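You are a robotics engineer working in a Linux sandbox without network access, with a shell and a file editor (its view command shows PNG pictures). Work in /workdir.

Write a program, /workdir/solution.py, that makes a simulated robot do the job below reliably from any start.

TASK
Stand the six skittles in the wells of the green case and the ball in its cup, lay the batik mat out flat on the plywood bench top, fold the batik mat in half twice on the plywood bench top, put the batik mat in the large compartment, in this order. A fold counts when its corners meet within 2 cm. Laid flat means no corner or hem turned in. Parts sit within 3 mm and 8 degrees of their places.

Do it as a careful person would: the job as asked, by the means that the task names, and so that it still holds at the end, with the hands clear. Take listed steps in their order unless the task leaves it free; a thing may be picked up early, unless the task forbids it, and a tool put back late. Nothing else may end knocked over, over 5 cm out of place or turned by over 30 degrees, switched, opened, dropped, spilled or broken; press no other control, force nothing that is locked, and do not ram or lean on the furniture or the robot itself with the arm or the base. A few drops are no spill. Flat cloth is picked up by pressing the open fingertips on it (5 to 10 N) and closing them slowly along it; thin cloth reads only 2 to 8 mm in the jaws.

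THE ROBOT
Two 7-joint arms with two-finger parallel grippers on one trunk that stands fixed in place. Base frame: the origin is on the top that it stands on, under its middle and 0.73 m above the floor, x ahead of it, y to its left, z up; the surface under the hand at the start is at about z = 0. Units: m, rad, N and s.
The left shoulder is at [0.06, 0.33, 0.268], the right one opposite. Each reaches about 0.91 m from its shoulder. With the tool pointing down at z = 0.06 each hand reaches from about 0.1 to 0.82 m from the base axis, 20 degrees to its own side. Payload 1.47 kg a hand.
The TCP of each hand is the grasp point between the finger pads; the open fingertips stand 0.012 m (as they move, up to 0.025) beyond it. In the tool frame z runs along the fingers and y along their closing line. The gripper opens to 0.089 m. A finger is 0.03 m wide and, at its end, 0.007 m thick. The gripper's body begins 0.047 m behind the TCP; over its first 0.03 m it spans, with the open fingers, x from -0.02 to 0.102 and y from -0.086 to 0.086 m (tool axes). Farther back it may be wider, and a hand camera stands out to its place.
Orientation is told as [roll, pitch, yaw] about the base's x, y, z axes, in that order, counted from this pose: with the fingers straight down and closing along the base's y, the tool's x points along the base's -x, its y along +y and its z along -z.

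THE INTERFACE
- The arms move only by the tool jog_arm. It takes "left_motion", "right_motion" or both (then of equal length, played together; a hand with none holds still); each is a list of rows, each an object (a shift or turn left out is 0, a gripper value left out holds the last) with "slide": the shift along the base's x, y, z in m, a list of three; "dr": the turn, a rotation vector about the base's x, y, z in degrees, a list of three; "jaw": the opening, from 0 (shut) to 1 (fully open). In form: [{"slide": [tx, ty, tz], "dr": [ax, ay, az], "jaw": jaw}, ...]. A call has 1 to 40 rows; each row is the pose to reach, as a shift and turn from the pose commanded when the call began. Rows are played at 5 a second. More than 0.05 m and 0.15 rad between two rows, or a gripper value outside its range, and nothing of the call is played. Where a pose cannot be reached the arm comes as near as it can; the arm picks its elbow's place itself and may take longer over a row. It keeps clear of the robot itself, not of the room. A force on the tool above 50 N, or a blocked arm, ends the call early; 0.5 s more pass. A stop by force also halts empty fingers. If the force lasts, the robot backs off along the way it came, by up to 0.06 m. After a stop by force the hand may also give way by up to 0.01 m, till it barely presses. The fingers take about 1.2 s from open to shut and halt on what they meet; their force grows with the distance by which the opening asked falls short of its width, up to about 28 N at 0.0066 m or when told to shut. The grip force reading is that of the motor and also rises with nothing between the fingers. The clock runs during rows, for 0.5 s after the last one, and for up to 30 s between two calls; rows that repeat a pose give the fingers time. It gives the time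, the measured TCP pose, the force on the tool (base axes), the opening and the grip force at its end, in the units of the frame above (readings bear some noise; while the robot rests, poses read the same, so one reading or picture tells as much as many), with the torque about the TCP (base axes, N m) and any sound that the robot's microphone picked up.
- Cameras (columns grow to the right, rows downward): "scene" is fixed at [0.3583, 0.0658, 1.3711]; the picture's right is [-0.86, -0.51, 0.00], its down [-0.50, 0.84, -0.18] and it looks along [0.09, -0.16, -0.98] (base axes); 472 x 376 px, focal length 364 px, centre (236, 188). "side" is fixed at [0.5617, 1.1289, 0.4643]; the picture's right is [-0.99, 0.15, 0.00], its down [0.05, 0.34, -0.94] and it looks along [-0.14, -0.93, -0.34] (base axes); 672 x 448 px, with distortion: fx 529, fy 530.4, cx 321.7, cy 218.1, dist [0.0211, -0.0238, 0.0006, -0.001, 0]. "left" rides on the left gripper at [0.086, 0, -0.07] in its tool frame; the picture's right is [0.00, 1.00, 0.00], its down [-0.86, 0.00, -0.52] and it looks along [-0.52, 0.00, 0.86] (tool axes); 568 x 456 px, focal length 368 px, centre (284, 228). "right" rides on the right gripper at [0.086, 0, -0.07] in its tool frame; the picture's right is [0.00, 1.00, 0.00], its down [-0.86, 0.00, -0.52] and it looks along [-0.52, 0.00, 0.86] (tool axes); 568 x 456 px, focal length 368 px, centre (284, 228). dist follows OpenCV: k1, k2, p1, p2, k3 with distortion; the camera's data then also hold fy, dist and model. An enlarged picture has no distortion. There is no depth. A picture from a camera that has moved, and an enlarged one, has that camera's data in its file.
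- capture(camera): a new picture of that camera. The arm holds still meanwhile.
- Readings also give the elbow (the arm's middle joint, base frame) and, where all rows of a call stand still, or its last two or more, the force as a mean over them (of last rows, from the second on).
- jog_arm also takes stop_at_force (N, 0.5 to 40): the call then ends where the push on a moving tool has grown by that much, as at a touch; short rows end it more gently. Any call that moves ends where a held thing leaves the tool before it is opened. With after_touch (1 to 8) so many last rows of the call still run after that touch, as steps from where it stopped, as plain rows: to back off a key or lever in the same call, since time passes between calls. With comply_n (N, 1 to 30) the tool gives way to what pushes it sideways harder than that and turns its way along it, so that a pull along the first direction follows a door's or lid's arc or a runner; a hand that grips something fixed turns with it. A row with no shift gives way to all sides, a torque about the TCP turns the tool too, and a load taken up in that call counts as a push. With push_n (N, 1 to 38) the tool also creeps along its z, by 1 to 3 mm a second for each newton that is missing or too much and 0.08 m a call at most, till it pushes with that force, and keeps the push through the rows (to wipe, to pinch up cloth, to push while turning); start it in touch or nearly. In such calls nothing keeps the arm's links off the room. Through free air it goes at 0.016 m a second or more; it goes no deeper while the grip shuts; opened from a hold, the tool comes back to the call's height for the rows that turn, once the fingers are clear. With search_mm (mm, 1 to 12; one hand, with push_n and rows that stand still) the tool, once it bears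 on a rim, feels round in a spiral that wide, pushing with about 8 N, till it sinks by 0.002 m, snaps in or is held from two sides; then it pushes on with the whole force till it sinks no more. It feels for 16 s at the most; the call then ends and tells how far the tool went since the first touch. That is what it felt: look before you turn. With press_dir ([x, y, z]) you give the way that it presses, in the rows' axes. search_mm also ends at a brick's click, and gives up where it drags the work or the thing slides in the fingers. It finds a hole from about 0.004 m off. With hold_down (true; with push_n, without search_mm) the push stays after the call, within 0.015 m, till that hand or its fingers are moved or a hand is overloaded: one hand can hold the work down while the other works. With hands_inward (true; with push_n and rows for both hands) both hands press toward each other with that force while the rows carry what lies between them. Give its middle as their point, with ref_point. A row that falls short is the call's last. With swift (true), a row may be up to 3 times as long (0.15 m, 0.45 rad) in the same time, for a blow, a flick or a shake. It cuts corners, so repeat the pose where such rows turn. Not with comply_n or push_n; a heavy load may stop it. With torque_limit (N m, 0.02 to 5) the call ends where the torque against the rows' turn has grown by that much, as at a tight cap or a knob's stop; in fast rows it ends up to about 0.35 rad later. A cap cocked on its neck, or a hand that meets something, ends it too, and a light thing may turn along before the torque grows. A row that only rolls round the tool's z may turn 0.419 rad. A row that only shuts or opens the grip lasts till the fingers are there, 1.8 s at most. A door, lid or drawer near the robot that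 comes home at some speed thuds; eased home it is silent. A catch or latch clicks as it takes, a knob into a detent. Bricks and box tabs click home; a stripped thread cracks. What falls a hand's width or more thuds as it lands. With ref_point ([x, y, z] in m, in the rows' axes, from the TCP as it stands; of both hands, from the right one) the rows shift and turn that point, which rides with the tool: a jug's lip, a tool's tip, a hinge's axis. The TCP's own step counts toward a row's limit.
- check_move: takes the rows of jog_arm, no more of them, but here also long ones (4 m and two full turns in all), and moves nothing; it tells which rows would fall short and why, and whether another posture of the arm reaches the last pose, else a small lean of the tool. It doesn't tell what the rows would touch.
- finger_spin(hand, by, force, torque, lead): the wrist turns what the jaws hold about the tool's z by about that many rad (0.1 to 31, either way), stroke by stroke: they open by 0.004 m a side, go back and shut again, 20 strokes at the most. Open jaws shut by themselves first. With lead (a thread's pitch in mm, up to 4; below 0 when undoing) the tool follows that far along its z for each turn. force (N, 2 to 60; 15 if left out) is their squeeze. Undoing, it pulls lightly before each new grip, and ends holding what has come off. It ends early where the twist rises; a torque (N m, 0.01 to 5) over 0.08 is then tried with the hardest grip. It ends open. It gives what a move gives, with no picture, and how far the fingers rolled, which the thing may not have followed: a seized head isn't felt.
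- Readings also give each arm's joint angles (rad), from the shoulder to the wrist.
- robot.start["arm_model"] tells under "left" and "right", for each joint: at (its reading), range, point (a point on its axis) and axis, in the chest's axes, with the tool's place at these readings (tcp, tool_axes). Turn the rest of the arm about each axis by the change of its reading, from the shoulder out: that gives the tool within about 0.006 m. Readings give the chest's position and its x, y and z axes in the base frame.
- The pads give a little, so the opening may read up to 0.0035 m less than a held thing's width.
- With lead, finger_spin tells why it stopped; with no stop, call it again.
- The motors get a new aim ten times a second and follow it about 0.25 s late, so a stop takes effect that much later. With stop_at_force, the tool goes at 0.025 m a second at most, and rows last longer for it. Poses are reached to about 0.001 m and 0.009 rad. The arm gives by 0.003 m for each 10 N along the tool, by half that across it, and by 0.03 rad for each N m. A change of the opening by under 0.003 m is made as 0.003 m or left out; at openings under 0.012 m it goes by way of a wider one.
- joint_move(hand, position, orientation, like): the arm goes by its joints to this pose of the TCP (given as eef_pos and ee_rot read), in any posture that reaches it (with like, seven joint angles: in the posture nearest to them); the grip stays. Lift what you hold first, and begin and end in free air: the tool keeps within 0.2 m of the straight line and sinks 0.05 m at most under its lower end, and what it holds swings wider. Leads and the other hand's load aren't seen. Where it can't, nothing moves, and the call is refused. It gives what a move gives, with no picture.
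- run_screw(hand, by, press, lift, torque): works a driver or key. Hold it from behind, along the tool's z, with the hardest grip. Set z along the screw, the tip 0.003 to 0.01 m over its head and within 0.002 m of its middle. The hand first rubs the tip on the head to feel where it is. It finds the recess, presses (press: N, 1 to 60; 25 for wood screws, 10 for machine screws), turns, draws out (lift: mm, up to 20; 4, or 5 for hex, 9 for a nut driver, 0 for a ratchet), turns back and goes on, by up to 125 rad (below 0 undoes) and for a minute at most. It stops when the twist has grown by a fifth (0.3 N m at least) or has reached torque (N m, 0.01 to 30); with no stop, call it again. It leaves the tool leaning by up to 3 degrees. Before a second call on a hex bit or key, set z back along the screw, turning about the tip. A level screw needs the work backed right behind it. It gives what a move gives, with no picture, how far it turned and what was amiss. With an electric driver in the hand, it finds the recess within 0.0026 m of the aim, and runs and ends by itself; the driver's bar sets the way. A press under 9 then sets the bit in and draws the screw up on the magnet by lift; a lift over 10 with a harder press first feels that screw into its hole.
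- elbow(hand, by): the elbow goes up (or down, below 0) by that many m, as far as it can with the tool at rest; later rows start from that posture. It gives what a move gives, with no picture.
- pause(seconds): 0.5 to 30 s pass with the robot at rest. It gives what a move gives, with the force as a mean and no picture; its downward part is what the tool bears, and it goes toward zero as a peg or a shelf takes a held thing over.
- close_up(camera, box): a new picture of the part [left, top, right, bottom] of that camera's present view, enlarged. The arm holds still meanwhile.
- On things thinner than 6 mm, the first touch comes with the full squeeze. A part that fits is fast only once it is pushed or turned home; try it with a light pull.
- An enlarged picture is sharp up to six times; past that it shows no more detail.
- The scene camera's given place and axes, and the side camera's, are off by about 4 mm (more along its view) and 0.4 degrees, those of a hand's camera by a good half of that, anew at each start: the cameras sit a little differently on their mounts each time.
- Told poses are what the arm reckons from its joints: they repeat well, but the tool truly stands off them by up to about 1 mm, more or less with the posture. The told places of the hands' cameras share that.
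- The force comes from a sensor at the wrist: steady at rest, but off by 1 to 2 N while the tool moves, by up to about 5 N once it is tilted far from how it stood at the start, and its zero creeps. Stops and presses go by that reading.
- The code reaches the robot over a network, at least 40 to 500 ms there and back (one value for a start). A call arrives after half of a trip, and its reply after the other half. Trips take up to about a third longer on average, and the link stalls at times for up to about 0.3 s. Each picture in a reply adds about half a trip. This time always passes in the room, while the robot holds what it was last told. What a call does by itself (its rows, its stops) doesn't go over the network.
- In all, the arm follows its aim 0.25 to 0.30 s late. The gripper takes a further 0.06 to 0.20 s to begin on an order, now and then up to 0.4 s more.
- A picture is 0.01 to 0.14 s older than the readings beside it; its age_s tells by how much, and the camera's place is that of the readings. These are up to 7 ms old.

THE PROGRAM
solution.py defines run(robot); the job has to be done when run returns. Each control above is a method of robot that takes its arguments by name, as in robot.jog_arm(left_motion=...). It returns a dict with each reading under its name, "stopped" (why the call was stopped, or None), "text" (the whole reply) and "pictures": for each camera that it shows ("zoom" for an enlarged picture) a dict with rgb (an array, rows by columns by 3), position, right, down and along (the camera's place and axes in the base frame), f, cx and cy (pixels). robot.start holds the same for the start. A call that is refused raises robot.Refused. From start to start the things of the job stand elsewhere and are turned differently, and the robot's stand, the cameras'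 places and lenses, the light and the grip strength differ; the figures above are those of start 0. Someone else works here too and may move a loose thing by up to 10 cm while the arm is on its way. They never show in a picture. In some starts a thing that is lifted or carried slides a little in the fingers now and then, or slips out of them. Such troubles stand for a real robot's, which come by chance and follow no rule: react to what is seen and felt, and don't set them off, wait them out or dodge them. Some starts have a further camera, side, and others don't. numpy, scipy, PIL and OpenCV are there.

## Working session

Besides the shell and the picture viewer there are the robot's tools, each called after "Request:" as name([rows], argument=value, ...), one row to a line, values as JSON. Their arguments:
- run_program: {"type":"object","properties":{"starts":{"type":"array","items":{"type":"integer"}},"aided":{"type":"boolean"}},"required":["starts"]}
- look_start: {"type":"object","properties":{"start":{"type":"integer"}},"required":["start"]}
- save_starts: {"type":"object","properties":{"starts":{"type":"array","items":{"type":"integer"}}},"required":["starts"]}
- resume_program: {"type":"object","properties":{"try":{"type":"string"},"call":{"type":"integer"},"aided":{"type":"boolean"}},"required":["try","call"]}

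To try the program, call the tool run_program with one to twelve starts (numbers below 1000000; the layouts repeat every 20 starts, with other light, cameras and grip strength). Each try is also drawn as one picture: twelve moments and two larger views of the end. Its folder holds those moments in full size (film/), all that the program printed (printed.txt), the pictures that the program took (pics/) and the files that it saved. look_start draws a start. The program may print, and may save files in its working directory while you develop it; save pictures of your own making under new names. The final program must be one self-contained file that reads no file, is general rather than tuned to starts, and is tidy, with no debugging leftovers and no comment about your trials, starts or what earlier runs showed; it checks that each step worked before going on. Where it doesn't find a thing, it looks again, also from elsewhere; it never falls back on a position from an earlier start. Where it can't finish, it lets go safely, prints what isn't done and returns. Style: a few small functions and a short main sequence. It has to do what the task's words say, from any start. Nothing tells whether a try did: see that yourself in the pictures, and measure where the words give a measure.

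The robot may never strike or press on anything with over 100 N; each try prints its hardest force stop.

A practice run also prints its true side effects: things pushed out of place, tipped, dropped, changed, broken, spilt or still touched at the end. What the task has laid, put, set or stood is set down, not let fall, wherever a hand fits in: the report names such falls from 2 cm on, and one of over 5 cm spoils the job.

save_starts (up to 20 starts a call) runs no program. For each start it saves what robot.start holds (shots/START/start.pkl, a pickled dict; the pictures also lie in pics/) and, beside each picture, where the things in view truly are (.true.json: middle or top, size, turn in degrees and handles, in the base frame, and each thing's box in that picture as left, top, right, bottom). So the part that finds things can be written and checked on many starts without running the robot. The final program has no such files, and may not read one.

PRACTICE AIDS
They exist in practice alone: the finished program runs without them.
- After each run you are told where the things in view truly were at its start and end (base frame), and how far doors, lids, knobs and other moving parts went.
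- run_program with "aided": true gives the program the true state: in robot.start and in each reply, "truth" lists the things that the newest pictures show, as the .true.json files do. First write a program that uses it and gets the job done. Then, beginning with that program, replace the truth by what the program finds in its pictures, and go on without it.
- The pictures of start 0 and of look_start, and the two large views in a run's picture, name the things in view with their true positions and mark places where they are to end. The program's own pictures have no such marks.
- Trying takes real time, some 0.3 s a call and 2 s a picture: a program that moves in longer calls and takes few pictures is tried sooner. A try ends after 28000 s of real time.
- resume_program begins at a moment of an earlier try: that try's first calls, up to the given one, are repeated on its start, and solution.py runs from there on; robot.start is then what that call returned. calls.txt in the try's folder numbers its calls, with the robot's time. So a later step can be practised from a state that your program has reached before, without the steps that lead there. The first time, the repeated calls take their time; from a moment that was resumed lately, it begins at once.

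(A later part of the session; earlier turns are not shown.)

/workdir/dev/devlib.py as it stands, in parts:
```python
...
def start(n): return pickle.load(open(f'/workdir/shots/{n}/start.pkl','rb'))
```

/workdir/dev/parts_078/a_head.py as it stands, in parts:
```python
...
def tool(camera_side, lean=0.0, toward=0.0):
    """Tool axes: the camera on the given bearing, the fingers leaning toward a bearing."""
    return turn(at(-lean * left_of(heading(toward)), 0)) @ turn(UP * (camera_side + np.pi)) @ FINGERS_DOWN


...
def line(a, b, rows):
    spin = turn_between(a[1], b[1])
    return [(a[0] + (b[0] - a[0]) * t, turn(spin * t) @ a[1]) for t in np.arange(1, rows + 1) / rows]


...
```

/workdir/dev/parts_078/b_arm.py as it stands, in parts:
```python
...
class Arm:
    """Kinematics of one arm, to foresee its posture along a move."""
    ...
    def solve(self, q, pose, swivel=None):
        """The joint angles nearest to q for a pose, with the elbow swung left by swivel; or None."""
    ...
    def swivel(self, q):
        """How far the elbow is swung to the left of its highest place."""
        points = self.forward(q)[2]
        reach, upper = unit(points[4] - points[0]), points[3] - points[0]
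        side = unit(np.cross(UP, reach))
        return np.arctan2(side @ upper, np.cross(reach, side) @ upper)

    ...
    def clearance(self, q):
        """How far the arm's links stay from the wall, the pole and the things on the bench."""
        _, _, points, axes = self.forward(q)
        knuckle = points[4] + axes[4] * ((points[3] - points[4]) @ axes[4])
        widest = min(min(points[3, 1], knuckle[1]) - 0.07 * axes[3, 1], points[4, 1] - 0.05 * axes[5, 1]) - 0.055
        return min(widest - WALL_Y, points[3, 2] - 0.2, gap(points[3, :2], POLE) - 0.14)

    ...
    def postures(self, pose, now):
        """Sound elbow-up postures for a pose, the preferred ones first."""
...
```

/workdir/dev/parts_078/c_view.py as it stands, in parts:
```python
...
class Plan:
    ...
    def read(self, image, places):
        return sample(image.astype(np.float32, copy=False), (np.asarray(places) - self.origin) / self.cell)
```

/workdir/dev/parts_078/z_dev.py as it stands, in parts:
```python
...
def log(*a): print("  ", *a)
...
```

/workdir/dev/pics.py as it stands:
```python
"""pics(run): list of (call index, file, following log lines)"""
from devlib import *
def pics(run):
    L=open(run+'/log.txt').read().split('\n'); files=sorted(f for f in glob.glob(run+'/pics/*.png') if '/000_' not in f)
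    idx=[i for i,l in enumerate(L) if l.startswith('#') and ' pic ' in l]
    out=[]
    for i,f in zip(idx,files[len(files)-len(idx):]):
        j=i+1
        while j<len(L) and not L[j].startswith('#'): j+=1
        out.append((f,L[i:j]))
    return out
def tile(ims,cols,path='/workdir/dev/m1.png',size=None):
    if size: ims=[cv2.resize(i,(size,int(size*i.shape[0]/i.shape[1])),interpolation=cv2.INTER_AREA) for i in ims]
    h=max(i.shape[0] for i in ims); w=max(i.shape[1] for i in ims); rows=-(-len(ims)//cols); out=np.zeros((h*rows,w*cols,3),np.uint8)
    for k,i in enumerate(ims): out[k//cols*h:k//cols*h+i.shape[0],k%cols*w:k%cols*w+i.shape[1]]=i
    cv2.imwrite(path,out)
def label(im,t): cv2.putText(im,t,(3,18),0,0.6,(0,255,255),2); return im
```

View /workdir/dev/m1.png

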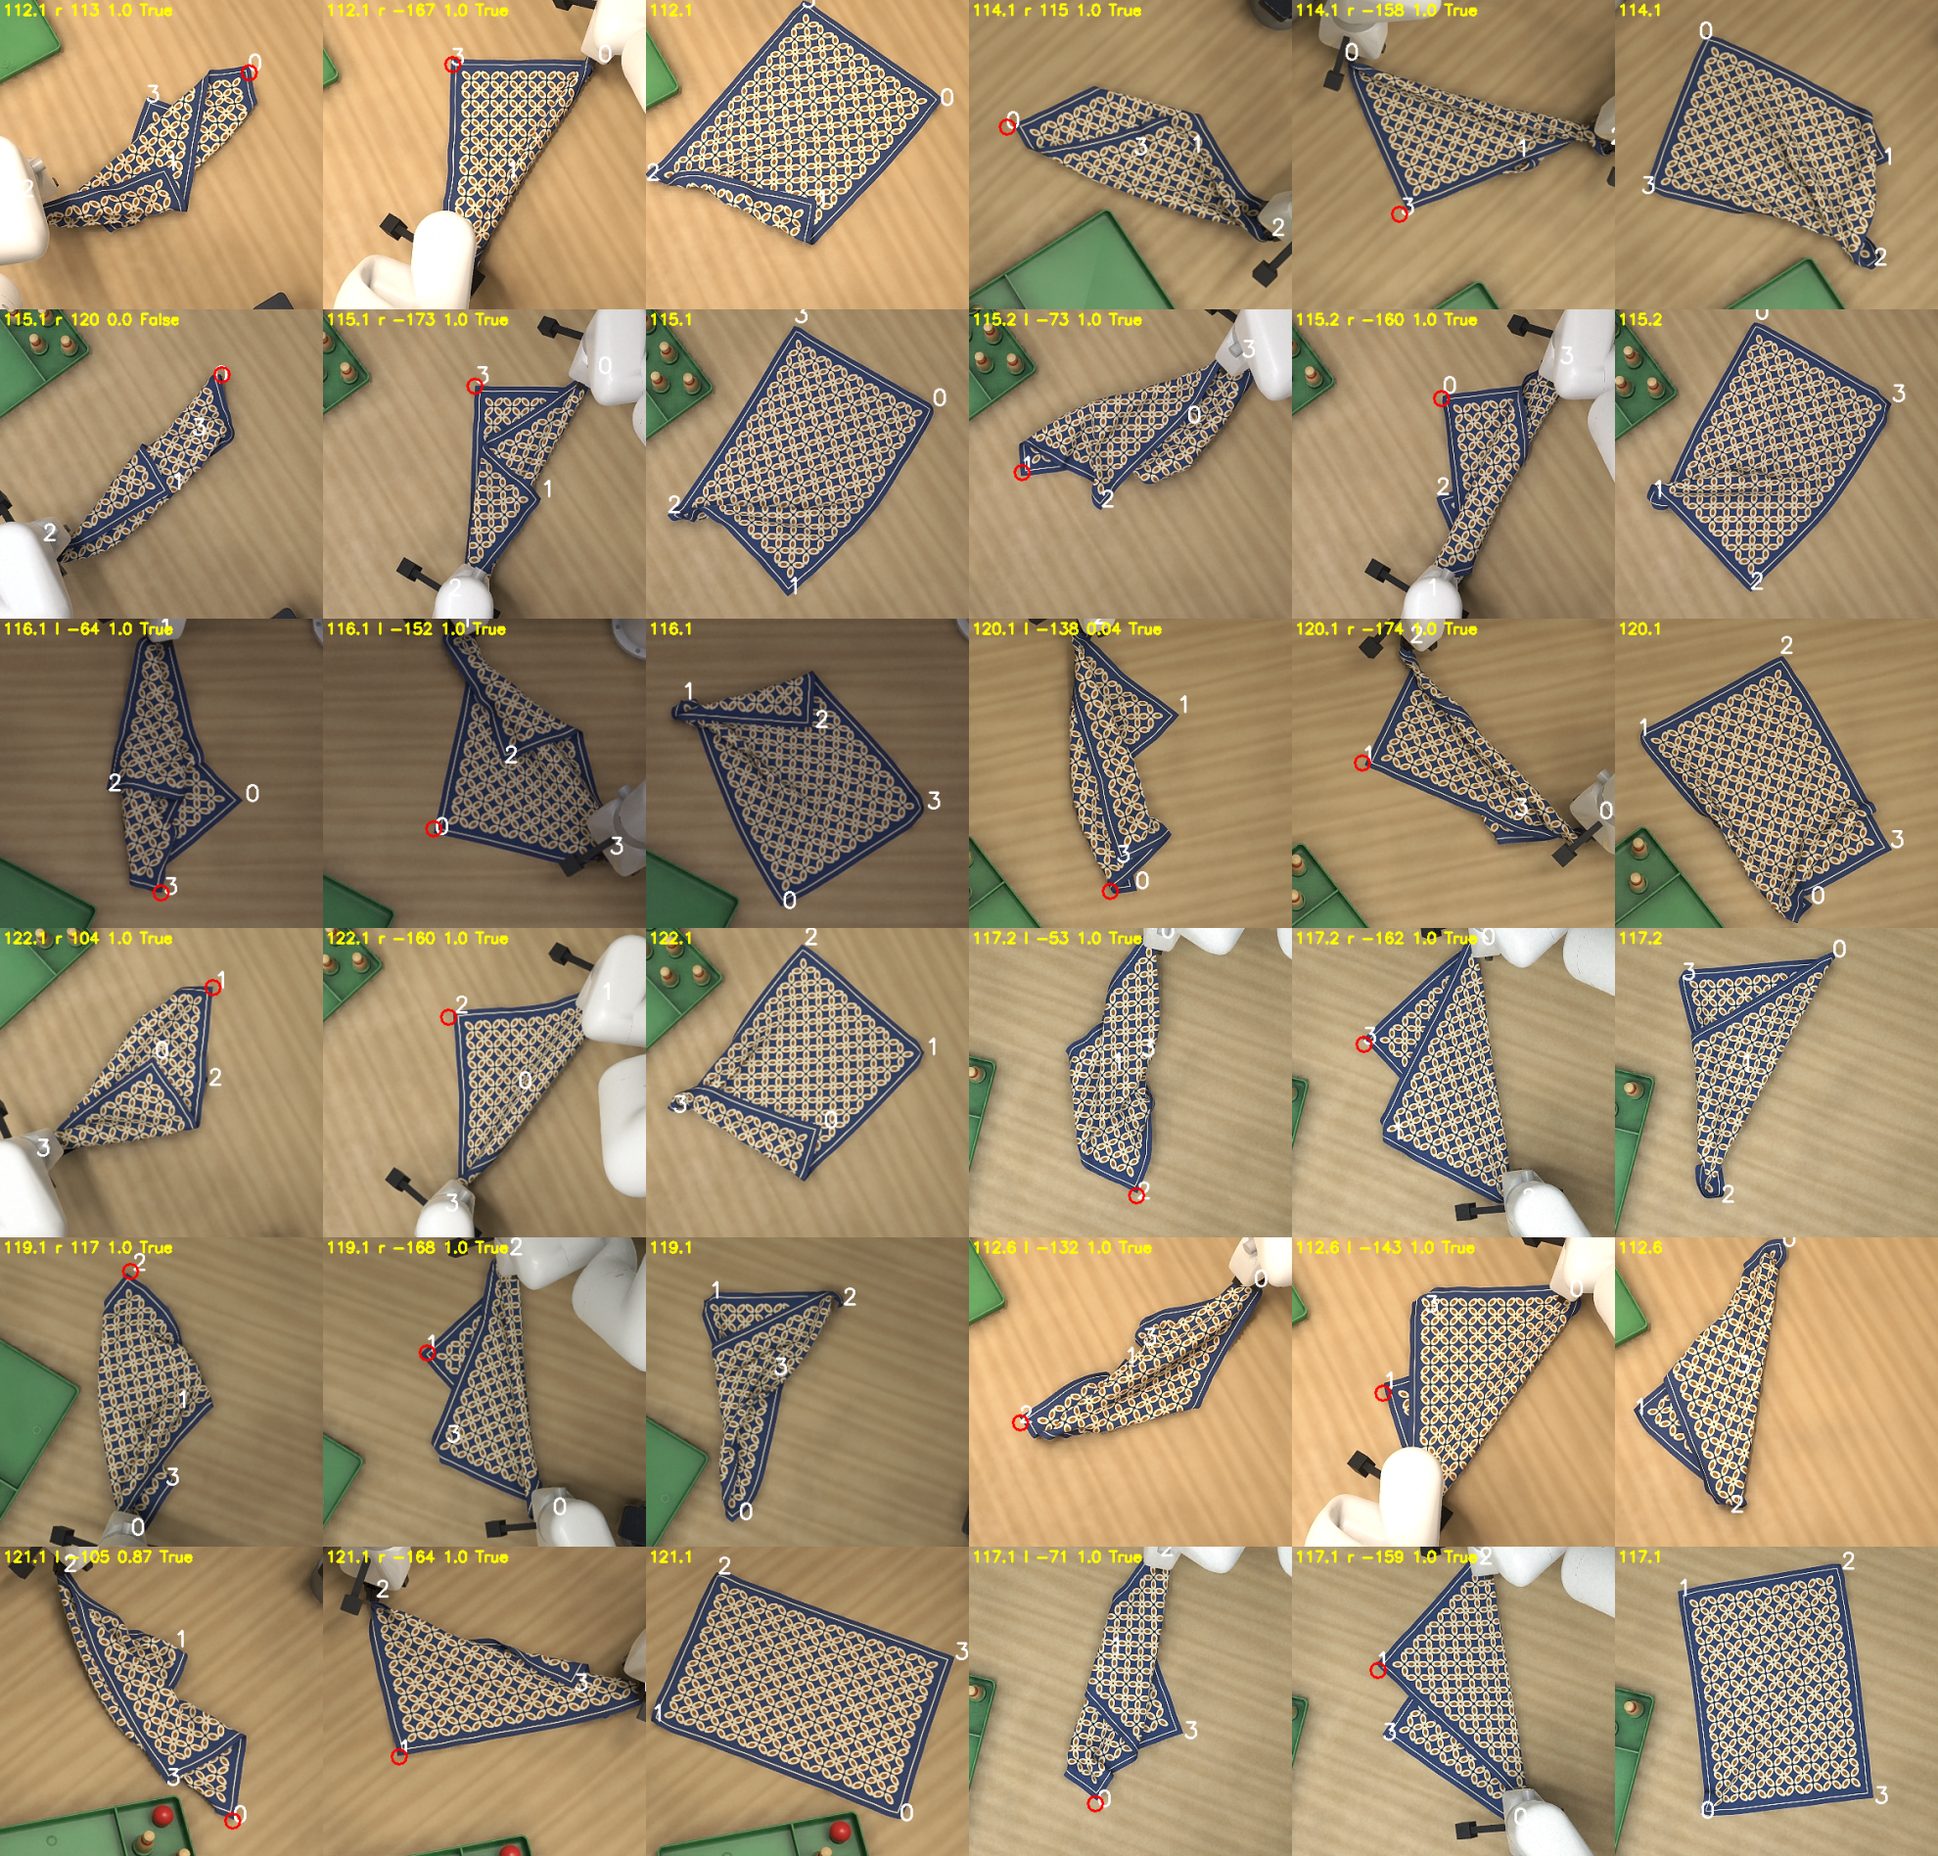

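```bash
cd /workdir/runs; python3 - <<'E'
import glob,re
import numpy as np
for run in sorted(glob.glob('078_*')):
    L=open(run+'/log.txt').read().split('\n'); o=''
    for i,l in enumerate(L):
        if l.startswith('   span') and 'MAT' in L[i+1]:
            c=np.array(eval(re.search(r'\[\[.*?\]\]',L[i+1])[0])); z=np.sort(c[:,2])
            o+=' <%.0f:%.0f,%.0f>'%(1000*float(l.split()[1]),1000*z[0],1000*z[1])
        if l.startswith('   spread'): o+=' a'+re.search(r'area (\S+)',l)[1][:4]+' |'
    print(run[-3:],o)
E
grep -B12 -A3 "a move ended early" 078_start114/log.txt | cut -c1-330 | grep -v MAT | tail -32
```

```text
112  <477:63,235> <384:4,91> a0.88 | <456:80,142> <377:26,84> a0.88 | <323:9,13> a1.02 | <369:279,281> a0.52 | <478:100,104> <377:13,37> a1.02 | <479:84,99> <368:82,162> a0.41 |
113  <439:96,223> <438:95,222> <478:89,101> <355:22,31> a0.93 | <317:7,10> a1.00 | <473:75,79> <367:18,50> a0.97 | <364:260,275> <397:185,197> <371:147,186>
114  <479:66,194> <361:19,118> a0.76 | <478:99,230> <354:32,133> a0.72 | <479:91,94> <362:36,40> a0.98 | <323:6,40> a0.98 | <480:78,161> <336:43,79> <446:87,118> <342:34,50> <479:91,100> <344:42,194> <435:95,157> <352:43,94> a0.87 | <469:102,219>
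115  <390:21,246> <478:150,199> <477:149,193> <473:115,251> <370:10,86> a0.89 | <479:97,170> <354:21,93> a0.87 | <316:12,17> a1.00 | <473:55,140> <361:23,86> a0.87 | <323:17,18> a0.96 | <479:83,178> <361:31,108> a0.87 |
116  <480:86,237> <376:14,163> a0.74 | <463:55,114> <364:29,34> a0.96 | <479:88,91> <364:26,36> a0.97 | <312:13,17> a0.91 | <478:78,86> <360:27,36> a0.97 |
117  <479:58,79> <371:2,26> a0.98 | <479:43,73> <390:35,171> a0.44 | <466:75,116> <370:34,55> a0.98 | <478:77,137> <360:24,24> a0.98 |
118  <412:76,169> <456:86,96> <326:39,46> <476:98,100> <375:15,27> a0.99 |
119  <418:79,88> <419:79,88> <472:94,223> <329:21,128> <478:88,88> <360:57,164> a0.39 | <439:110,111> <350:49,173> a0.39 | <448:92,104> <336:35,52> <473:103,154> <367:86,181> a0.46 | <479:98,104> <374:45,45> a0.96 | <473:100,103> <368:39,44> a0.97 |
120  <464:90,155> <383:12,100> a0.80 | <417:56,185> <356:37,38> a0.97 | <467:74,111> <363:27,63> a0.96 | <314:10,35> a0.97 | <316:11,31> a0.96 | <479:84,97> <364:95,157> a0.41 | <475:105,106> <332:25,39> <426:71,119> <315:45,58> <449:91,119> <321:48,52> <435:116,130> <329:37,55> <462:96,120> <327:21,51>
121  <479:45,237> <387:13,15> a1.01 |
122  <469:81,279> <348:7,113> a0.74 | <463:59,163> <369:28,106> a0.82 | <478:65,91> <371:25,32> a0.97 | <361:66,157> <437:103,198> <362:10,18> a0.98 |
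123  <436:39,128> <363:1,55> a0.97 |
#579 t1016.1 jog_a L [0.387 0.107 0.059] r[  0   0 165] F[0.4, -0.4, -0.2] o43.2 c0.22 s0.0
#580 t1017.8 jog_a L [0.386 0.108 0.03 ] r[  0   0 165] F[0.4, -0.6, -0.2] o43.2 c0.23 s0.0
#581 t1019.4 jog_a L [0.388 0.106 0.025] r[  0   0 165] F[-1.5, -0.4, 6.3] o44.2 c0.23 s0.0
#582 t1029.0 jog_a L [0.388 0.105 0.027] r[  0   0 165] F[0.1, -1.2, 7.0] o4.5 c0.23 s0.0
#583 t1030.4 jog_a L [0.386 0.107 0.042] r[  0   0 166] F[0.4, -0.9, -0.7] o2.9 c0.23 s0.0
#584 t1032.2 jog_a L [0.386 0.108 0.12 ] r[  0   0 166] F[0.3, -0.6, -0.3] o2.9 c0.22 s-0.0 R [ 0.36  -0.319  0.12 ] r[   0    0 -175] F[0.2, 0.8, 0.1] o1.9 c0.05 s0.7
#585 t1034.2 jog_a L [0.286 0.061 0.3  ] r[   0    0 -156] F[1.0, -0.1, -0.5] o2.9 c0.23 s-0.1 R [ 0.455 -0.302  0.3  ] r[   0    0 -155] F[0.2, 0.5, -0.1] o1.9 c0.08 s0.6
#586 t1036.6 jog_a L [0.27  0.092 0.3  ] r[   0    0 -155] F[1.3, -2.6, -0.7] o2.9 c0.25 s-0.2 R [ 0.469 -0.332  0.299] r[   0    0 -155] F[-0.5, 2.5, 0.0] o1.9 c0.05 s0.5 stopped in row 2 (left hand): the force on the tool changed by as much as was asked; the commanded pose now lies on the row's line, as far along as the tool g
   span 0.46901162032512583
#587 t1037.9 jog_a L [0.345 0.12  0.292] r[   0    0 -155] F[0.7, -1.4, -0.1] o2.9 c0.23 s-0.1 R [ 0.536 -0.293  0.293] r[   0    0 -155] F[-0.1, 1.5, 0.1] o1.9 c0.02 s0.0
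#588 t1038.9 jog_a L [0.368 0.126 0.29 ] r[   0    0 -155] F[0.8, -0.9, -0.5] o2.9 c0.23 s-0.0 R [ 0.556 -0.285  0.291] r[   1    0 -155] F[0.0, 1.0, -0.1] o1.9 c-0.04 s-0.2 the right forearm leant on something, up to 36 N stopped in row 1 (right hand): the arm was blocked; the commanded pose is now the measured one
Looking again, since a move ended early (stopped in row 1 (right hand): the arm was blocked; the commanded pose is now the measured one).
#589 t1039.9 jog_a L [0.376 0.124 0.289] r[   0    0 -155] F[1.1, -0.4, -1.1] o2.9 c0.23 s-0.0 R [ 0.56  -0.278  0.294] r[   1    0 -156] F[-0.1, 1.3, 0.3] o1.9 c-0.04 s-0.3 the right forearm leant on something, up to 39 N stopped in row 1 (right hand): the arm was blocked; the commanded pose is now the measured one
Not done: a move ended early (stopped in row 1 (right hand): the arm was blocked; the commanded pose is now the measured one).
```

```bash
cd /workdir/dev; python3 - <<'E'
from pics import *
ims=[]
for s,n in (('116',0),('118',0),('112',0),('122',1)):
    P=pics(f'/workdir/runs/078_start{s}')
    k=[i for i,(f,l) in enumerate(P) if any(x.startswith('   behind') for x in l)][n]
    for f,l in P[k-1:k+5]: ims.append(label(cv2.resize(cv2.imread(f),(330,264)),s+' '+f[-13:-4]))
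    while len(ims)%6: ims.append(ims[-1]*0)
tile(ims,6)
E
for s in 116 118 112; do grep -B7 -A8 -m1 "^   behind" ../runs/078_start$s/log.txt | cut -c1-150 | grep -E "take|jog|lifted"; echo; done
```

```text
#503 t853.8 jog_a R [ 0.526 -0.239  0.058] r[   0    0 -155] F[-0.4, 0.1, 0.5] o45.5 c0.15 s0.6
#504 t855.5 jog_a R [ 0.526 -0.239  0.03 ] r[  -2    0 -155] F[-0.9, 0.0, 0.1] o45.5 c0.15 s0.6
#505 t857.1 jog_a R [ 0.526 -0.239  0.024] r[  -2    0 -155] F[-2.8, -0.6, 7.6] o46.1 c0.15 s0.6
#506 t865.1 jog_a R [ 0.52  -0.224  0.026] r[  -3    0 -155] F[-0.1, -1.4, 6.2] o4.3 c0.16 s0.6
#507 t865.9 jog_a R [ 0.518 -0.223  0.043] r[   0    0 -155] F[-0.7, 0.2, -0.3] o3.5 c0.15 s0.6
#508 t867.3 jog_a R [ 0.487 -0.159  0.11 ] r[   0    0 -155] F[-0.7, 0.1, -0.1] o3.5 c0.11 s0.6
   MAT lifted [[0.405, 0.148, 0.01], [0.53, -0.154, 0.103], [0.517, -0.177, 0.09], [0.404, 0.139, 0.001]] open 0.41 top 0.114 {}
#510 t869.1 jog_a R [ 0.451 -0.074  0.17 ] r[   0    0 -155] F[-0.6, 0.0, -0.4] o3.5 c0.08 s0.6
#512 t870.4 jog_a R [ 0.42  -0.011  0.159] r[   0    0 -154] F[-0.7, 0.1, -0.1] o3.5 c0.06 s0.7
   take right [0.338 0.112] -> [0.339 0.119] -65 0.0 False
#514 t872.1 jog_a R [0.406 0.028 0.115] r[   0    0 -154] F[-0.9, 0.1, 0.2] o3.5 c0.04 s0.7
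#515 t873.7 jog_a R [0.398 0.046 0.075] r[   0    0 -155] F[-0.7, 0.1, 0.1] o3.5 c0.03 s0.7

#312 t707.8 jog_a R [ 0.522 -0.241  0.058] r[   0    0 -157] F[-0.2, -0.1, -0.2] o44.8 c0.15 s0.6
#313 t710.1 jog_a R [ 0.522 -0.242  0.031] r[  -2    0 -156] F[0.0, 0.1, -0.2] o44.8 c0.15 s0.6
#314 t712.3 jog_a R [ 0.523 -0.242  0.024] r[  -3    0 -157] F[-2.1, -1.2, 7.6] o45.6 c0.15 s0.6
#315 t716.5 jog_a R [ 0.517 -0.226  0.026] r[  -4    1 -157] F[-0.5, -1.5, 7.9] o3.2 c0.16 s0.6
#316 t717.8 jog_a R [ 0.515 -0.225  0.044] r[   0    0 -156] F[0.1, 0.0, -0.2] o3.2 c0.15 s0.6
#317 t719.7 jog_a R [ 0.487 -0.161  0.11 ] r[   0    0 -156] F[0.1, -0.1, -0.3] o3.2 c0.11 s0.6
   MAT lifted [[0.503, -0.126, 0.115], [0.406, 0.133, 0.011], [0.406, 0.143, 0.001], [0.511, -0.152, 0.09]] open 0.39 top 0.115 {}
#319 t722.7 jog_a R [ 0.452 -0.074  0.169] r[   0    0 -156] F[-0.1, -0.1, -0.6] o3.2 c0.08 s0.6
#321 t725.2 jog_a R [ 0.424 -0.009  0.16 ] r[   0    0 -156] F[0.1, -0.1, -0.3] o3.2 c0.06 s0.7
   take right [0.345 0.116] -> [0.34  0.113] -67 0.0 False
#323 t727.8 jog_a R [0.405 0.02  0.115] r[   0    0 -156] F[0.1, -0.1, -0.3] o3.2 c0.04 s0.7
#324 t730.0 jog_a R [0.397 0.039 0.075] r[   0    0 -156] F[0.1, 0.2, -0.2] o3.2 c0.03 s0.7

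#484 t937.6 jog_a R [ 0.541 -0.236  0.057] r[   0    0 -155] F[-0.5, -0.1, 0.2] o45.2 c0.16 s0.7
#485 t939.4 jog_a R [ 0.54  -0.235  0.031] r[  -2    0 -155] F[-0.7, 0.1, 0.1] o45.2 c0.16 s0.6
#486 t941.4 jog_a R [ 0.541 -0.236  0.025] r[  -2    0 -155] F[-2.8, -0.1, 7.0] o45.5 c0.16 s0.7
#487 t954.1 jog_a R [ 0.534 -0.22   0.027] r[  -3    1 -155] F[-1.6, -1.0, 8.1] o4.1 c0.16 s0.6
#488 t955.1 jog_a R [ 0.532 -0.219  0.043] r[   0    0 -155] F[-0.5, 0.0, 0.3] o3.5 c0.16 s0.7
#489 t956.7 jog_a R [ 0.502 -0.156  0.11 ] r[   0    0 -155] F[-0.1, 0.1, 0.0] o3.5 c0.11 s0.6
   MAT lifted [[0.536, -0.143, 0.103], [0.43, 0.145, 0.008], [0.436, 0.143, 0.009], [0.527, -0.153, 0.115]] open 0.39 top 0.116 {}
#491 t958.9 jog_a R [ 0.461 -0.064  0.171] r[   0    0 -155] F[-0.7, 0.0, 0.2] o3.5 c0.08 s0.7
#493 t960.7 jog_a R [ 0.432 -0.     0.159] r[   0    0 -155] F[-0.5, -0.1, 0.0] o3.5 c0.06 s0.7
   take right [0.349 0.122] -> [0.36  0.114] -65 0.0 False
#495 t962.5 jog_a R [0.428 0.024 0.115] r[   0    0 -154] F[-0.5, 0.1, -0.1] o3.5 c0.05 s0.7
#496 t964.2 jog_a R [0.418 0.041 0.075] r[   0    0 -154] F[-0.5, 0.1, -0.2] o3.5 c0.04 s0.7
```

View /workdir/dev/m1.png

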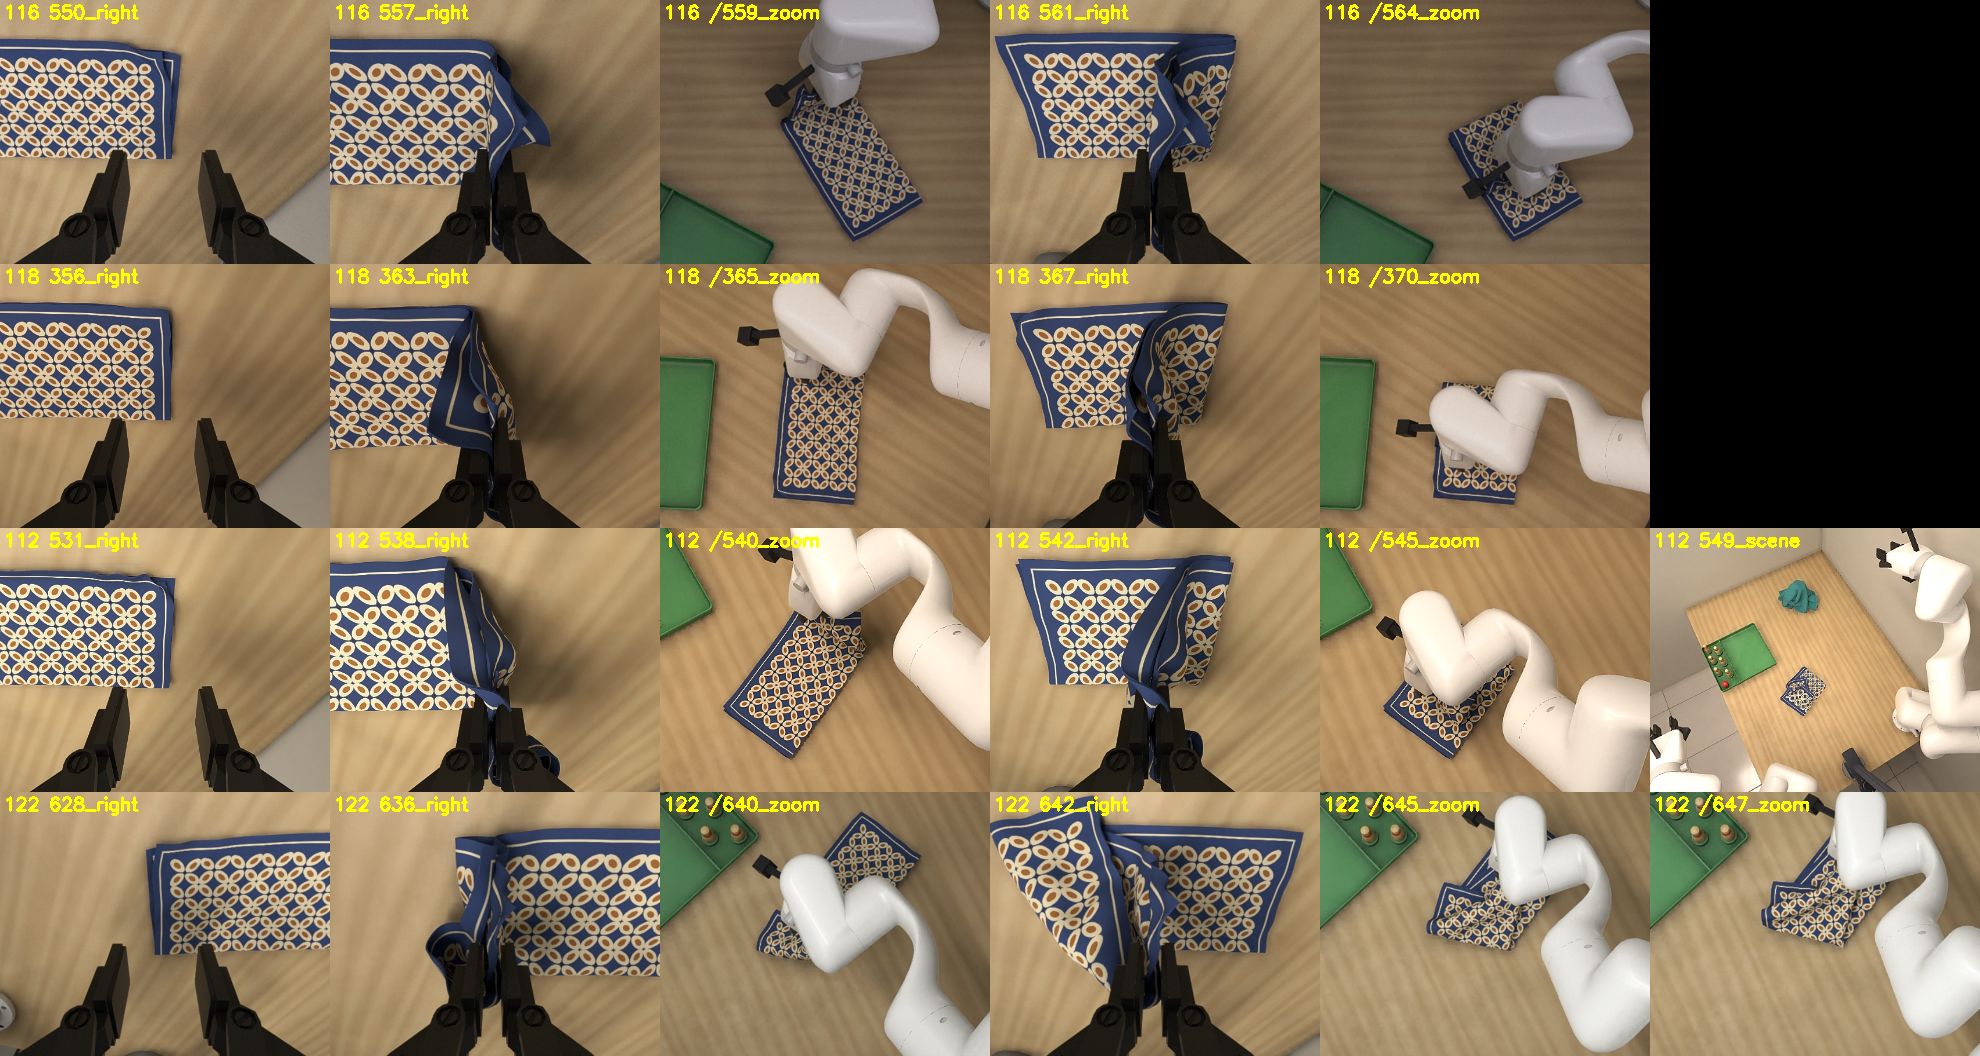

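```bash
cd /workdir/runs/078_start114; tail -6 calls.txt | cut -c1-700; cd /workdir/dev; python3 - <<'E'
from pics import *
import re
st=start(14); arm=Arm(st,'right')
for sw in (0.5,0.7):
  for tw in (0,1):
    pose=(np.array([0.469,-0.332,0.299]),tool(np.radians(25)))
    arm.swivels=(sw,); Q=list(arm.postures(pose,np.zeros(7)))
    if tw>=len(Q): continue
    q=Q[tw]; print(sw,q, arm.range.T if sw==0.5 and tw==0 else '')
    for p in line(pose,(np.array([0.556,-0.285,0.29]),pose[1]),4):
        q=arm.solve(q,p); print('   ',round(arm.swivel(q),2),round(arm.clearance(q),3),q)
E
grep -h -oE "R \[[^]]*\] r\[[^]]*\] F\[[^]]*\] o[0-9.]+ c-?[0-9.]+ s-?[0-9.]+" /workdir/runs/078_*/log.txt | awk '{c=$(NF-1); s=$NF; sub("c","",c); sub("s","",s); if (s+0<0.25 || c+0<0.02) print}' | sort | uniq -c | sort -rn | head -30
```

```text
584 1032.2 s jog_arm
585 1034.2 s jog_arm
586 1036.6 s jog_arm
587 1037.9 s jog_arm
588 1038.9 s jog_arm
589 1039.9 s jog_arm
0.5 [-1.1685 -0.4698  0.9591  2.0681  0.3877  1.3724 -0.7809] [[-3.0543 -2.0246 -3.0543 -0.0524 -3.0543 -1.6581 -3.0543]
 [ 3.0543  2.0595  3.0543  3.1591  3.0543  3.1067  3.0543]]
    0.43 0.062 [-1.2231 -0.3916  1.0652  2.0056  0.3496  1.347  -0.709 ]
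    0.34 0.066 [-1.3019 -0.2966  1.2044  1.9388  0.2856  1.3215 -0.6215]
    0.19 0.056 [-1.4635 -0.1556  1.4526  1.8675  0.1607  1.2958 -0.4927]
    0.25 0.07 [-1.8455 -0.2139  1.8249  1.7815  0.2142  1.3111 -0.507 ]
0.5 [ 1.9731  0.4698 -2.1824  2.0681  0.3877  1.3724 -0.7809] 
    0.43 0.062 [ 1.9185  0.3915 -2.0761  2.0056  0.3496  1.3469 -0.7087]
    0.34 0.066 [ 1.8396  0.2964 -1.9369  1.9388  0.2854  1.3214 -0.6211]
    0.19 0.055 [ 1.6775  0.1549 -1.6879  1.8674  0.16    1.2956 -0.4919]
    0.25 0.07 [ 1.2954  0.2144 -1.3161  1.7812  0.2147  1.3112 -0.5072]
0.7 [-1.3525 -0.614   1.0503  2.0539  0.5281  1.4444 -0.903 ] 
    0.66 0.074 [-1.4176 -0.5652  1.1538  1.9899  0.5179  1.4246 -0.849 ]
    0.62 0.081 [-1.5043 -0.5203  1.2763  1.9207  0.5032  1.408  -0.7951]
    0.59 0.089 [-1.6189 -0.4895  1.4194  1.8452  0.4914  1.3989 -0.7469]
    0.59 0.098 [-1.7558 -0.489   1.569   1.7615  0.4966  1.4033 -0.7134]
0.7 [ 1.7891  0.614  -2.0913  2.0539  0.5281  1.4444 -0.903 ] 
    0.66 0.074 [ 1.7239  0.5652 -1.9874  1.9899  0.5179  1.4245 -0.8488]
    0.62 0.081 [ 1.6371  0.5202 -1.8649  1.9207  0.5031  1.4079 -0.7949]
    0.59 0.089 [ 1.5223  0.4894 -1.7216  1.8451  0.4913  1.3987 -0.7467]
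    0.59 0.098 [ 1.3853  0.489  -1.572   1.7614  0.4966  1.4032 -0.7133]
      2 R [ 0.342 -0.326  0.026] r[  0   0 118] F[0.9, 1.1, 6.8] o8.3 c0.07 s0.2
      1 R [0.373 0.094 0.026] r[   3    0 -155] F[-0.9, -0.2, 7.4] o10.8 c0.01 s0.7
      1 R [0.371 0.098 0.026] r[   3    0 -155] F[-0.8, 1.2, 6.8] o10.4 c0.01 s0.7
      1 R [0.364 0.112 0.024] r[   2    0 -154] F[-2.8, -2.2, 8.3] o49.6 c0.01 s0.7
      1 R [0.364 0.111 0.031] r[   2    0 -155] F[0.1, -0.5, 0.1] o49.2 c0.01 s0.7
      1 R [0.363 0.114 0.025] r[   2    0 -155] F[-2.9, -2.2, 8.4] o45.6 c0.01 s0.7
      1 R [0.363 0.113 0.03 ] r[   2    0 -155] F[0.2, -0.4, -0.3] o44.8 c0.01 s0.7
      1 R [0.363 0.113 0.024] r[   2    0 -155] F[-2.0, -1.9, 7.8] o46.8 c0.01 s0.7
      1 R [0.271 0.16  0.027] r[  0  -1 107] F[0.1, -0.8, 8.8] o2.9 c0.01 s0.6
      1 R [0.271 0.158 0.026] r[  0   0 107] F[0.4, -1.5, 6.9] o43.2 c0.01 s0.6
      1 R [0.261 0.151 0.19 ] r[  0   0 107] F[-0.6, -0.1, 0.2] o88.7 c0.01 s0.9
      1 R [0.218 0.171 0.028] r[  0   1 -79] F[1.3, 0.1, 6.9] o1.5 c0.00 s0.6
      1 R [0.218 0.171 0.026] r[  0   0 -79] F[0.6, -0.9, 6.5] o43.5 c0.00 s0.6
      1 R [0.216 0.17  0.03 ] r[  0   0 -79] F[-0.3, 0.5, 0.0] o42.8 c0.01 s0.6
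      1 R [0.215 0.17  0.042] r[  0   0 -79] F[-0.3, 0.4, -0.3] o1.5 c0.01 s0.6
      1 R [ 0.56  -0.278  0.294] r[   1    0 -156] F[-0.1, 1.3, 0.3] o1.9 c-0.04 s-0.3
      1 R [ 0.556 -0.285  0.291] r[   1    0 -155] F[0.0, 1.0, -0.1] o1.9 c-0.04 s-0.2
      1 R [ 0.536 -0.293  0.293] r[   0    0 -155] F[-0.1, 1.5, 0.1] o1.9 c0.02 s0.0
      1 R [ 0.529 -0.126  0.24 ] r[ -4   5 132] F[-0.3, -0.8, 0.0] o3.0 c0.10 s0.2
      1 R [ 0.514 -0.315  0.296] r[   0    0 -155] F[-0.5, 1.2, -0.6] o2.9 c0.05 s0.2
      1 R [ 0.514 -0.314  0.296] r[   0    0 -155] F[-0.6, 1.5, -0.1] o2.4 c0.06 s0.2
      1 R [ 0.512 -0.217  0.305] r[  0   0 125] F[-0.4, 0.9, -0.2] o2.9 c0.06 s0.2
      1 R [ 0.51  -0.203  0.305] r[  0   0 115] F[-0.1, 0.4, -0.2] o2.3 c0.08 s0.2
      1 R [ 0.506 -0.233  0.31 ] r[  0   0 115] F[0.1, 0.4, -0.1] o1.6 c0.06 s0.2
      1 R [ 0.498 -0.302  0.296] r[   0    0 -155] F[-0.5, 2.0, -0.3] o3.2 c0.07 s0.2
      1 R [ 0.48  -0.235  0.183] r[   0    0 -110] F[-0.2, 0.1, -0.2] o3.1 c0.08 s0.2
      1 R [ 0.373 -0.291  0.026] r[  0   0 124] F[-0.9, -0.4, 7.9] o2.9 c0.09 s0.2
      1 R [ 0.373 -0.291  0.025] r[  0   0 125] F[-0.2, 0.8, 6.8] o38.5 c0.09 s0.2
      1 R [ 0.347 -0.306  0.319] r[   0    0 -110] F[-0.2, 0.8, -0.4] o2.9 c0.01 s0.9
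      1 R [ 0.346 -0.305  0.32 ] r[   0    0 -110] F[-0.6, 1.2, 0.0] o2.9 c0.01 s0.9
```

```bash
cd /workdir/dev; sed -n 25,58p parts_069/p_fold.py; grep -n TOUCH_N parts_069/*.py; cat parts/c_view.py parts/d_bench.py; grep -n "def fill" -A32 parts/f_kit.py; cat ed.py
```

```text
            log("behind", view.outline is not None and np.nan_to_num(view.read(view.mask, bared)).mean()); true_mat("lifted")
            if view.outline is None or np.nan_to_num(view.read(view.mask, bared)).mean() < 0.15:
                return
            self.carry({"right": (at(start - 0.005 * end.inward, 0.047), None)}, step=0.025)
            self.let_go("right")
            pinch.depth += 0.002
        raise Trouble("the lower layer would not come along")

    def iron(self, hand, spot, depth):
        """Turn down a hem that stands up or lies rolled back."""
        rig, pinch = self.rig, self.easier(hand, Ironing(spot, 1, depth))
        place, axes = pinch.closing(0.012)
        rig.travel({hand: (at(place, 0.06), axes)}, {hand: [pinch.closing(width) for width in (0.012, FULL_OPENING)]}, 0.012)
        rig.move({hand: (place + 0.004 * UP, axes)}, stop_at_force=10)
        rig.jaws({hand: 0.012}, rest=4, push_n=7)
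        rig.jaws({hand: FULL_OPENING}, 20, 2, {hand: pinch.closing}, push_n=7)
        rig.move({hand: (at(rig.place(hand), 0.06), None)})

    def stroke(self, hand, place, shift):
        """Draw the upper layers along by a light touch of the shut fingertips."""
        rig, arm = self.rig, self.rig.arms[hand]
        poses = [arm.leaning(at(place, 0.1), tool(arm.outward(place) + side)) for side in (0, -0.8, 0.8, -1.6, 1.6)]
        poses = [(at(place, 0.003) - FINGERTIP * axes[:, 2], axes) for _, axes in poses]
        place, axes = max(poses, key=lambda pose: min(hand_clearance(pose, 0, self.kit.tops()), 0.025))
        rig.travel({hand: (at(place, 0.06), axes)}, {hand: [(place, axes)]}, 0.0)
        rig.move({hand: (place, axes)}, stop_at_force=2)
        rig.jaws({hand: 0.0}, rest=4, push_n=TOUCH_N, hold_down=True)
        rig.move({hand: (rig.place(hand) + at(shift, 0), None)}, step=0.003, push_n=TOUCH_N)
        rig.move({hand: (at(rig.place(hand), 0.06), None)})

    def top_layer(self):
        self.rig.park(*HANDS)
        return TopLayer(self.look())

parts_069/n_cloth.py:6:TOUCH_N = 3                           # a touch that drags the upper layers and not the lower ones
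parts_069/p_fold.py:51:        rig.jaws({hand: 0.0}, rest=4, push_n=TOUCH_N, hold_down=True)
parts_069/p_fold.py:52:        rig.move({hand: (rig.place(hand) + at(shift, 0), None)}, step=0.003, push_n=TOUCH_N)

# ---------------------------------------------------------------- pictures

def project(picture, points):
    d = np.asarray(points) - picture["position"]
    depth = np.maximum(d @ picture["along"], 1e-3)
    return np.stack([picture["cx"] - 0.5 + picture["f"] * (d @ picture["right"]) / depth,
                     picture["cy"] - 0.5 + picture["f"] * (d @ picture["down"]) / depth], -1)


def sight(picture, pixels):
    """The rays through pixels, not of unit length."""
    pixels = np.asarray(pixels, float) + 0.5 - (picture["cx"], picture["cy"])
    return picture["along"] + (pixels[..., :1] * picture["right"] + pixels[..., 1:] * picture["down"]) / picture["f"]


def on_level(picture, pixels, z):
    rays = sight(picture, pixels)
    return picture["position"][:2] + rays[..., :2] * (z - picture["position"][2]) / np.minimum(rays[..., 2:], -1e-3)


def remount(picture, error):
    """A picture with its camera shifted along its own axes."""
    return dict(picture, position=picture["position"] + error @ [picture["right"], picture["down"], picture["along"]])


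def sideways_error(picture):
    """How far a hand's camera sits to the side of its told place, from the mirror line of the fingers."""
    light = picture["rgb"].max(-1).astype(np.float32)
    dark = np.clip(2 - light[int(0.68 * len(light)):] / (0.3 * np.median(light)), 0, 1)
    edges = np.gradient(cv2.GaussianBlur(dark, (0, 0), 1), axis=1)
    shift = min(range(-50, 51), key=lambda s: (edges * np.roll(edges[:, ::-1], s, 1)).sum())
    return np.array([-0.125 * shift / 2 / picture["f"], 0, 0])


def climb(score, start, steps):
    """The nearby parameters with the highest score."""
    simplex = np.vstack([np.zeros(len(start)), np.eye(len(start))])
    best = optimize.minimize(lambda x: -score(start + x * steps), simplex[0], method="Nelder-Mead",
                             options={"initial_simplex": simplex, "xatol": 0.03, "adaptive": len(start) > 4})
    return start + best.x * steps


def sample(image, pixels):
    pixels = np.asarray(pixels)
    return ndimage.map_coordinates(image, [pixels[..., 1], pixels[..., 0]], order=1, cval=np.nan)


def disc(radius):
    return cv2.getStructuringElement(cv2.MORPH_ELLIPSE, (2 * int(radius) + 1,) * 2)


def tints(picture):
    """Blue over red and blue over green as logarithms, both zero on the plywood; and the brightness."""
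    smooth = cv2.GaussianBlur(picture["rgb"].astype(np.float32), (0, 0), 0.7)
    log = np.log(smooth + 6)
    u, v, light = log[..., 2] - log[..., 0], log[..., 2] - log[..., 1], smooth.max(-1)
    rows, columns = np.indices(u.shape)
    x, y = np.moveaxis(on_level(picture, np.stack([columns, rows], -1), 0.0), -1, 0)
    warm = (x > 0.1) & (x < 1.0) & (abs(y) < 0.35) & (u < -0.2) & (u > -1.1) & (v < -0.1) & (v > u) & (light > 45)
    if warm.sum() < 500:
        return u + 0.55, v + 0.36, light
    counts, edges = np.histogram(u[warm], 36, (-1.1, -0.2))
    wood = warm & (abs(u - edges[counts.argmax()] - 0.0125) < 0.05)
    return u - np.median(u[wood]), v - np.median(v[wood]), light


class Plan:
    """A picture redrawn as a map of a level plane: columns run along x, rows along y."""

    def __init__(self, picture, middle, half, z=0.002, cell=0.001):
        self.cell, self.origin = cell, np.asarray(middle[:2]) - half
        steps = np.arange(int(2 * half / cell)) * cell
        x, y = np.meshgrid(self.origin[0] + steps, self.origin[1] + steps)
        self.pixels = project(picture, np.stack([x, y, np.full_like(x, z)], -1)).astype(np.float32)
        self.u, self.v, self.light = (self.redraw(image) for image in tints(picture))
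        self.seen = self.light > 0

    def redraw(self, image):
        return cv2.remap(image.astype(np.float32), self.pixels, None, cv2.INTER_LINEAR)

    def places(self, cells):
        return self.origin + np.asarray(cells) * self.cell

    def read(self, image, places):
        return sample(image.astype(np.float32, copy=False), (np.asarray(places) - self.origin) / self.cell)


# ---------------------------------------------------------------- the bench

class Bench(Plan):
    """The free part of the bench top, from the scene camera."""

    def __init__(self, rig, picture):
        super().__init__(picture, (0.5, 0.0), 0.7, z=0.005, cell=0.004)
        self.arms = rig.arms
        wood = ((abs(self.u) < 0.12) & (abs(self.v) < 0.1) & (self.light > 30)).astype(np.uint8)
        wood = cv2.morphologyEx(wood, cv2.MORPH_OPEN, disc(5))
        x, y = np.moveaxis(self.places(np.indices(wood.shape)[::-1].transpose(1, 2, 0)), -1, 0)
        free = cv2.fillConvexPoly(np.zeros_like(wood), cv2.convexHull(cv2.findNonZero(wood)), 1)
        free &= (x > 0.125) & (y > WALL_Y) & (y < rig.arms["left"].shoulder[1] + 0.04)
        coloured = ((self.u > 0.25) & (self.v < 0.33 * self.u) & (self.light > 20)).astype(np.uint8)
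        for blob in cv2.findContours(cv2.morphologyEx(coloured, cv2.MORPH_OPEN, disc(2)),
                                     cv2.RETR_EXTERNAL, cv2.CHAIN_APPROX_SIMPLE)[0]:
            cv2.fillConvexPoly(free, cv2.convexHull(blob), 0)
        self.room = ndimage.distance_transform_edt(free) * self.cell

    def room_at(self, places):
        return np.nan_to_num(self.read(self.room, np.atleast_2d(places)))

    def site(self, cover, grips, angles):
        """The frame (origin, ahead) with most room for the points in cover and easy reach to those in grips.

        The first of the angles is preferred."""
        x, y, angle = (g.ravel() for g in np.meshgrid(np.arange(0.2, 0.65, 0.01), np.arange(-0.35, 0.25, 0.01),
                                                      np.radians(angles)))
        origin, ahead = np.c_[x, y], heading(angle).T
        margin = np.full(len(x), 0.06)
        for a, b in cover:
            margin = np.minimum(margin, self.room_at(origin + a * ahead + b * left_of(ahead.T).T) - 0.02)
        for hand, points in grips.items():
            for a, b in points:
                place = origin + a * ahead + b * left_of(ahead.T).T
                own, other = (self.arms[h].radius(place) for h in (hand, OTHER[hand]))
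                margin = np.minimum.reduce([margin, own - 0.25, 0.69 - own, other - 0.3, place[:, 1] - WALL_Y - 0.11])
        best = np.argmax(margin - 0.02 * abs(angle - np.radians(angles[0])))
        log("site", origin[best], np.degrees(angle[best]), "margin", margin[best])
        return Frame(origin[best], ahead[best])


class Frame:
    """A place and a direction on the bench."""

    def __init__(self, origin, ahead):
        self.origin, self.ahead, self.left = np.asarray(origin, float), unit(ahead), left_of(unit(ahead))

    def __call__(self, ahead, left):
        return self.origin + ahead * self.ahead + left * self.left

    def local(self, points):
        return (np.asarray(points) - self.origin) @ np.c_[self.ahead, self.left]

    def world(self, points):
        """Points in space, given as ahead, left and height."""
        return np.c_[self.origin + points[:, :2] @ [self.ahead, self.left], points[:, 2]]

    def moved(self, change):
        return Frame(self.origin + change[:2], heading(bearing(self.ahead) + change[2]))
224:    def fill(self):
225-        """Put the parts in their places one by one, looking at the case after each."""
226-        for _ in range(18):
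227-            try:
228-                self.survey()
229-                if self.done():
230-                    return
231-                if not self.calibrated:
232-                    self.calibrate()
233-                    self.survey()
234-                self.step()
235-            except Trouble as trouble:
236-                print(f"Trying again, since {trouble}.")
237-                self.put_back()
238-        raise Trouble("the skittles and the ball would not all go into their places")
def sub(path,*pairs):
    path='/workdir/dev/'+path; s=open(path).read()
    for a,b in pairs:
        assert a in s,(path,a[:60]); s=s.replace(a,b)
    open(path,'w').write(s)
def cut(path,start,end,new):
    path='/workdir/dev/'+path; s=open(path).read(); i=s.index(start); j=s.index(end,i+1) if end else len(s); open(path,'w').write(s[:i]+new+s[j:])
```

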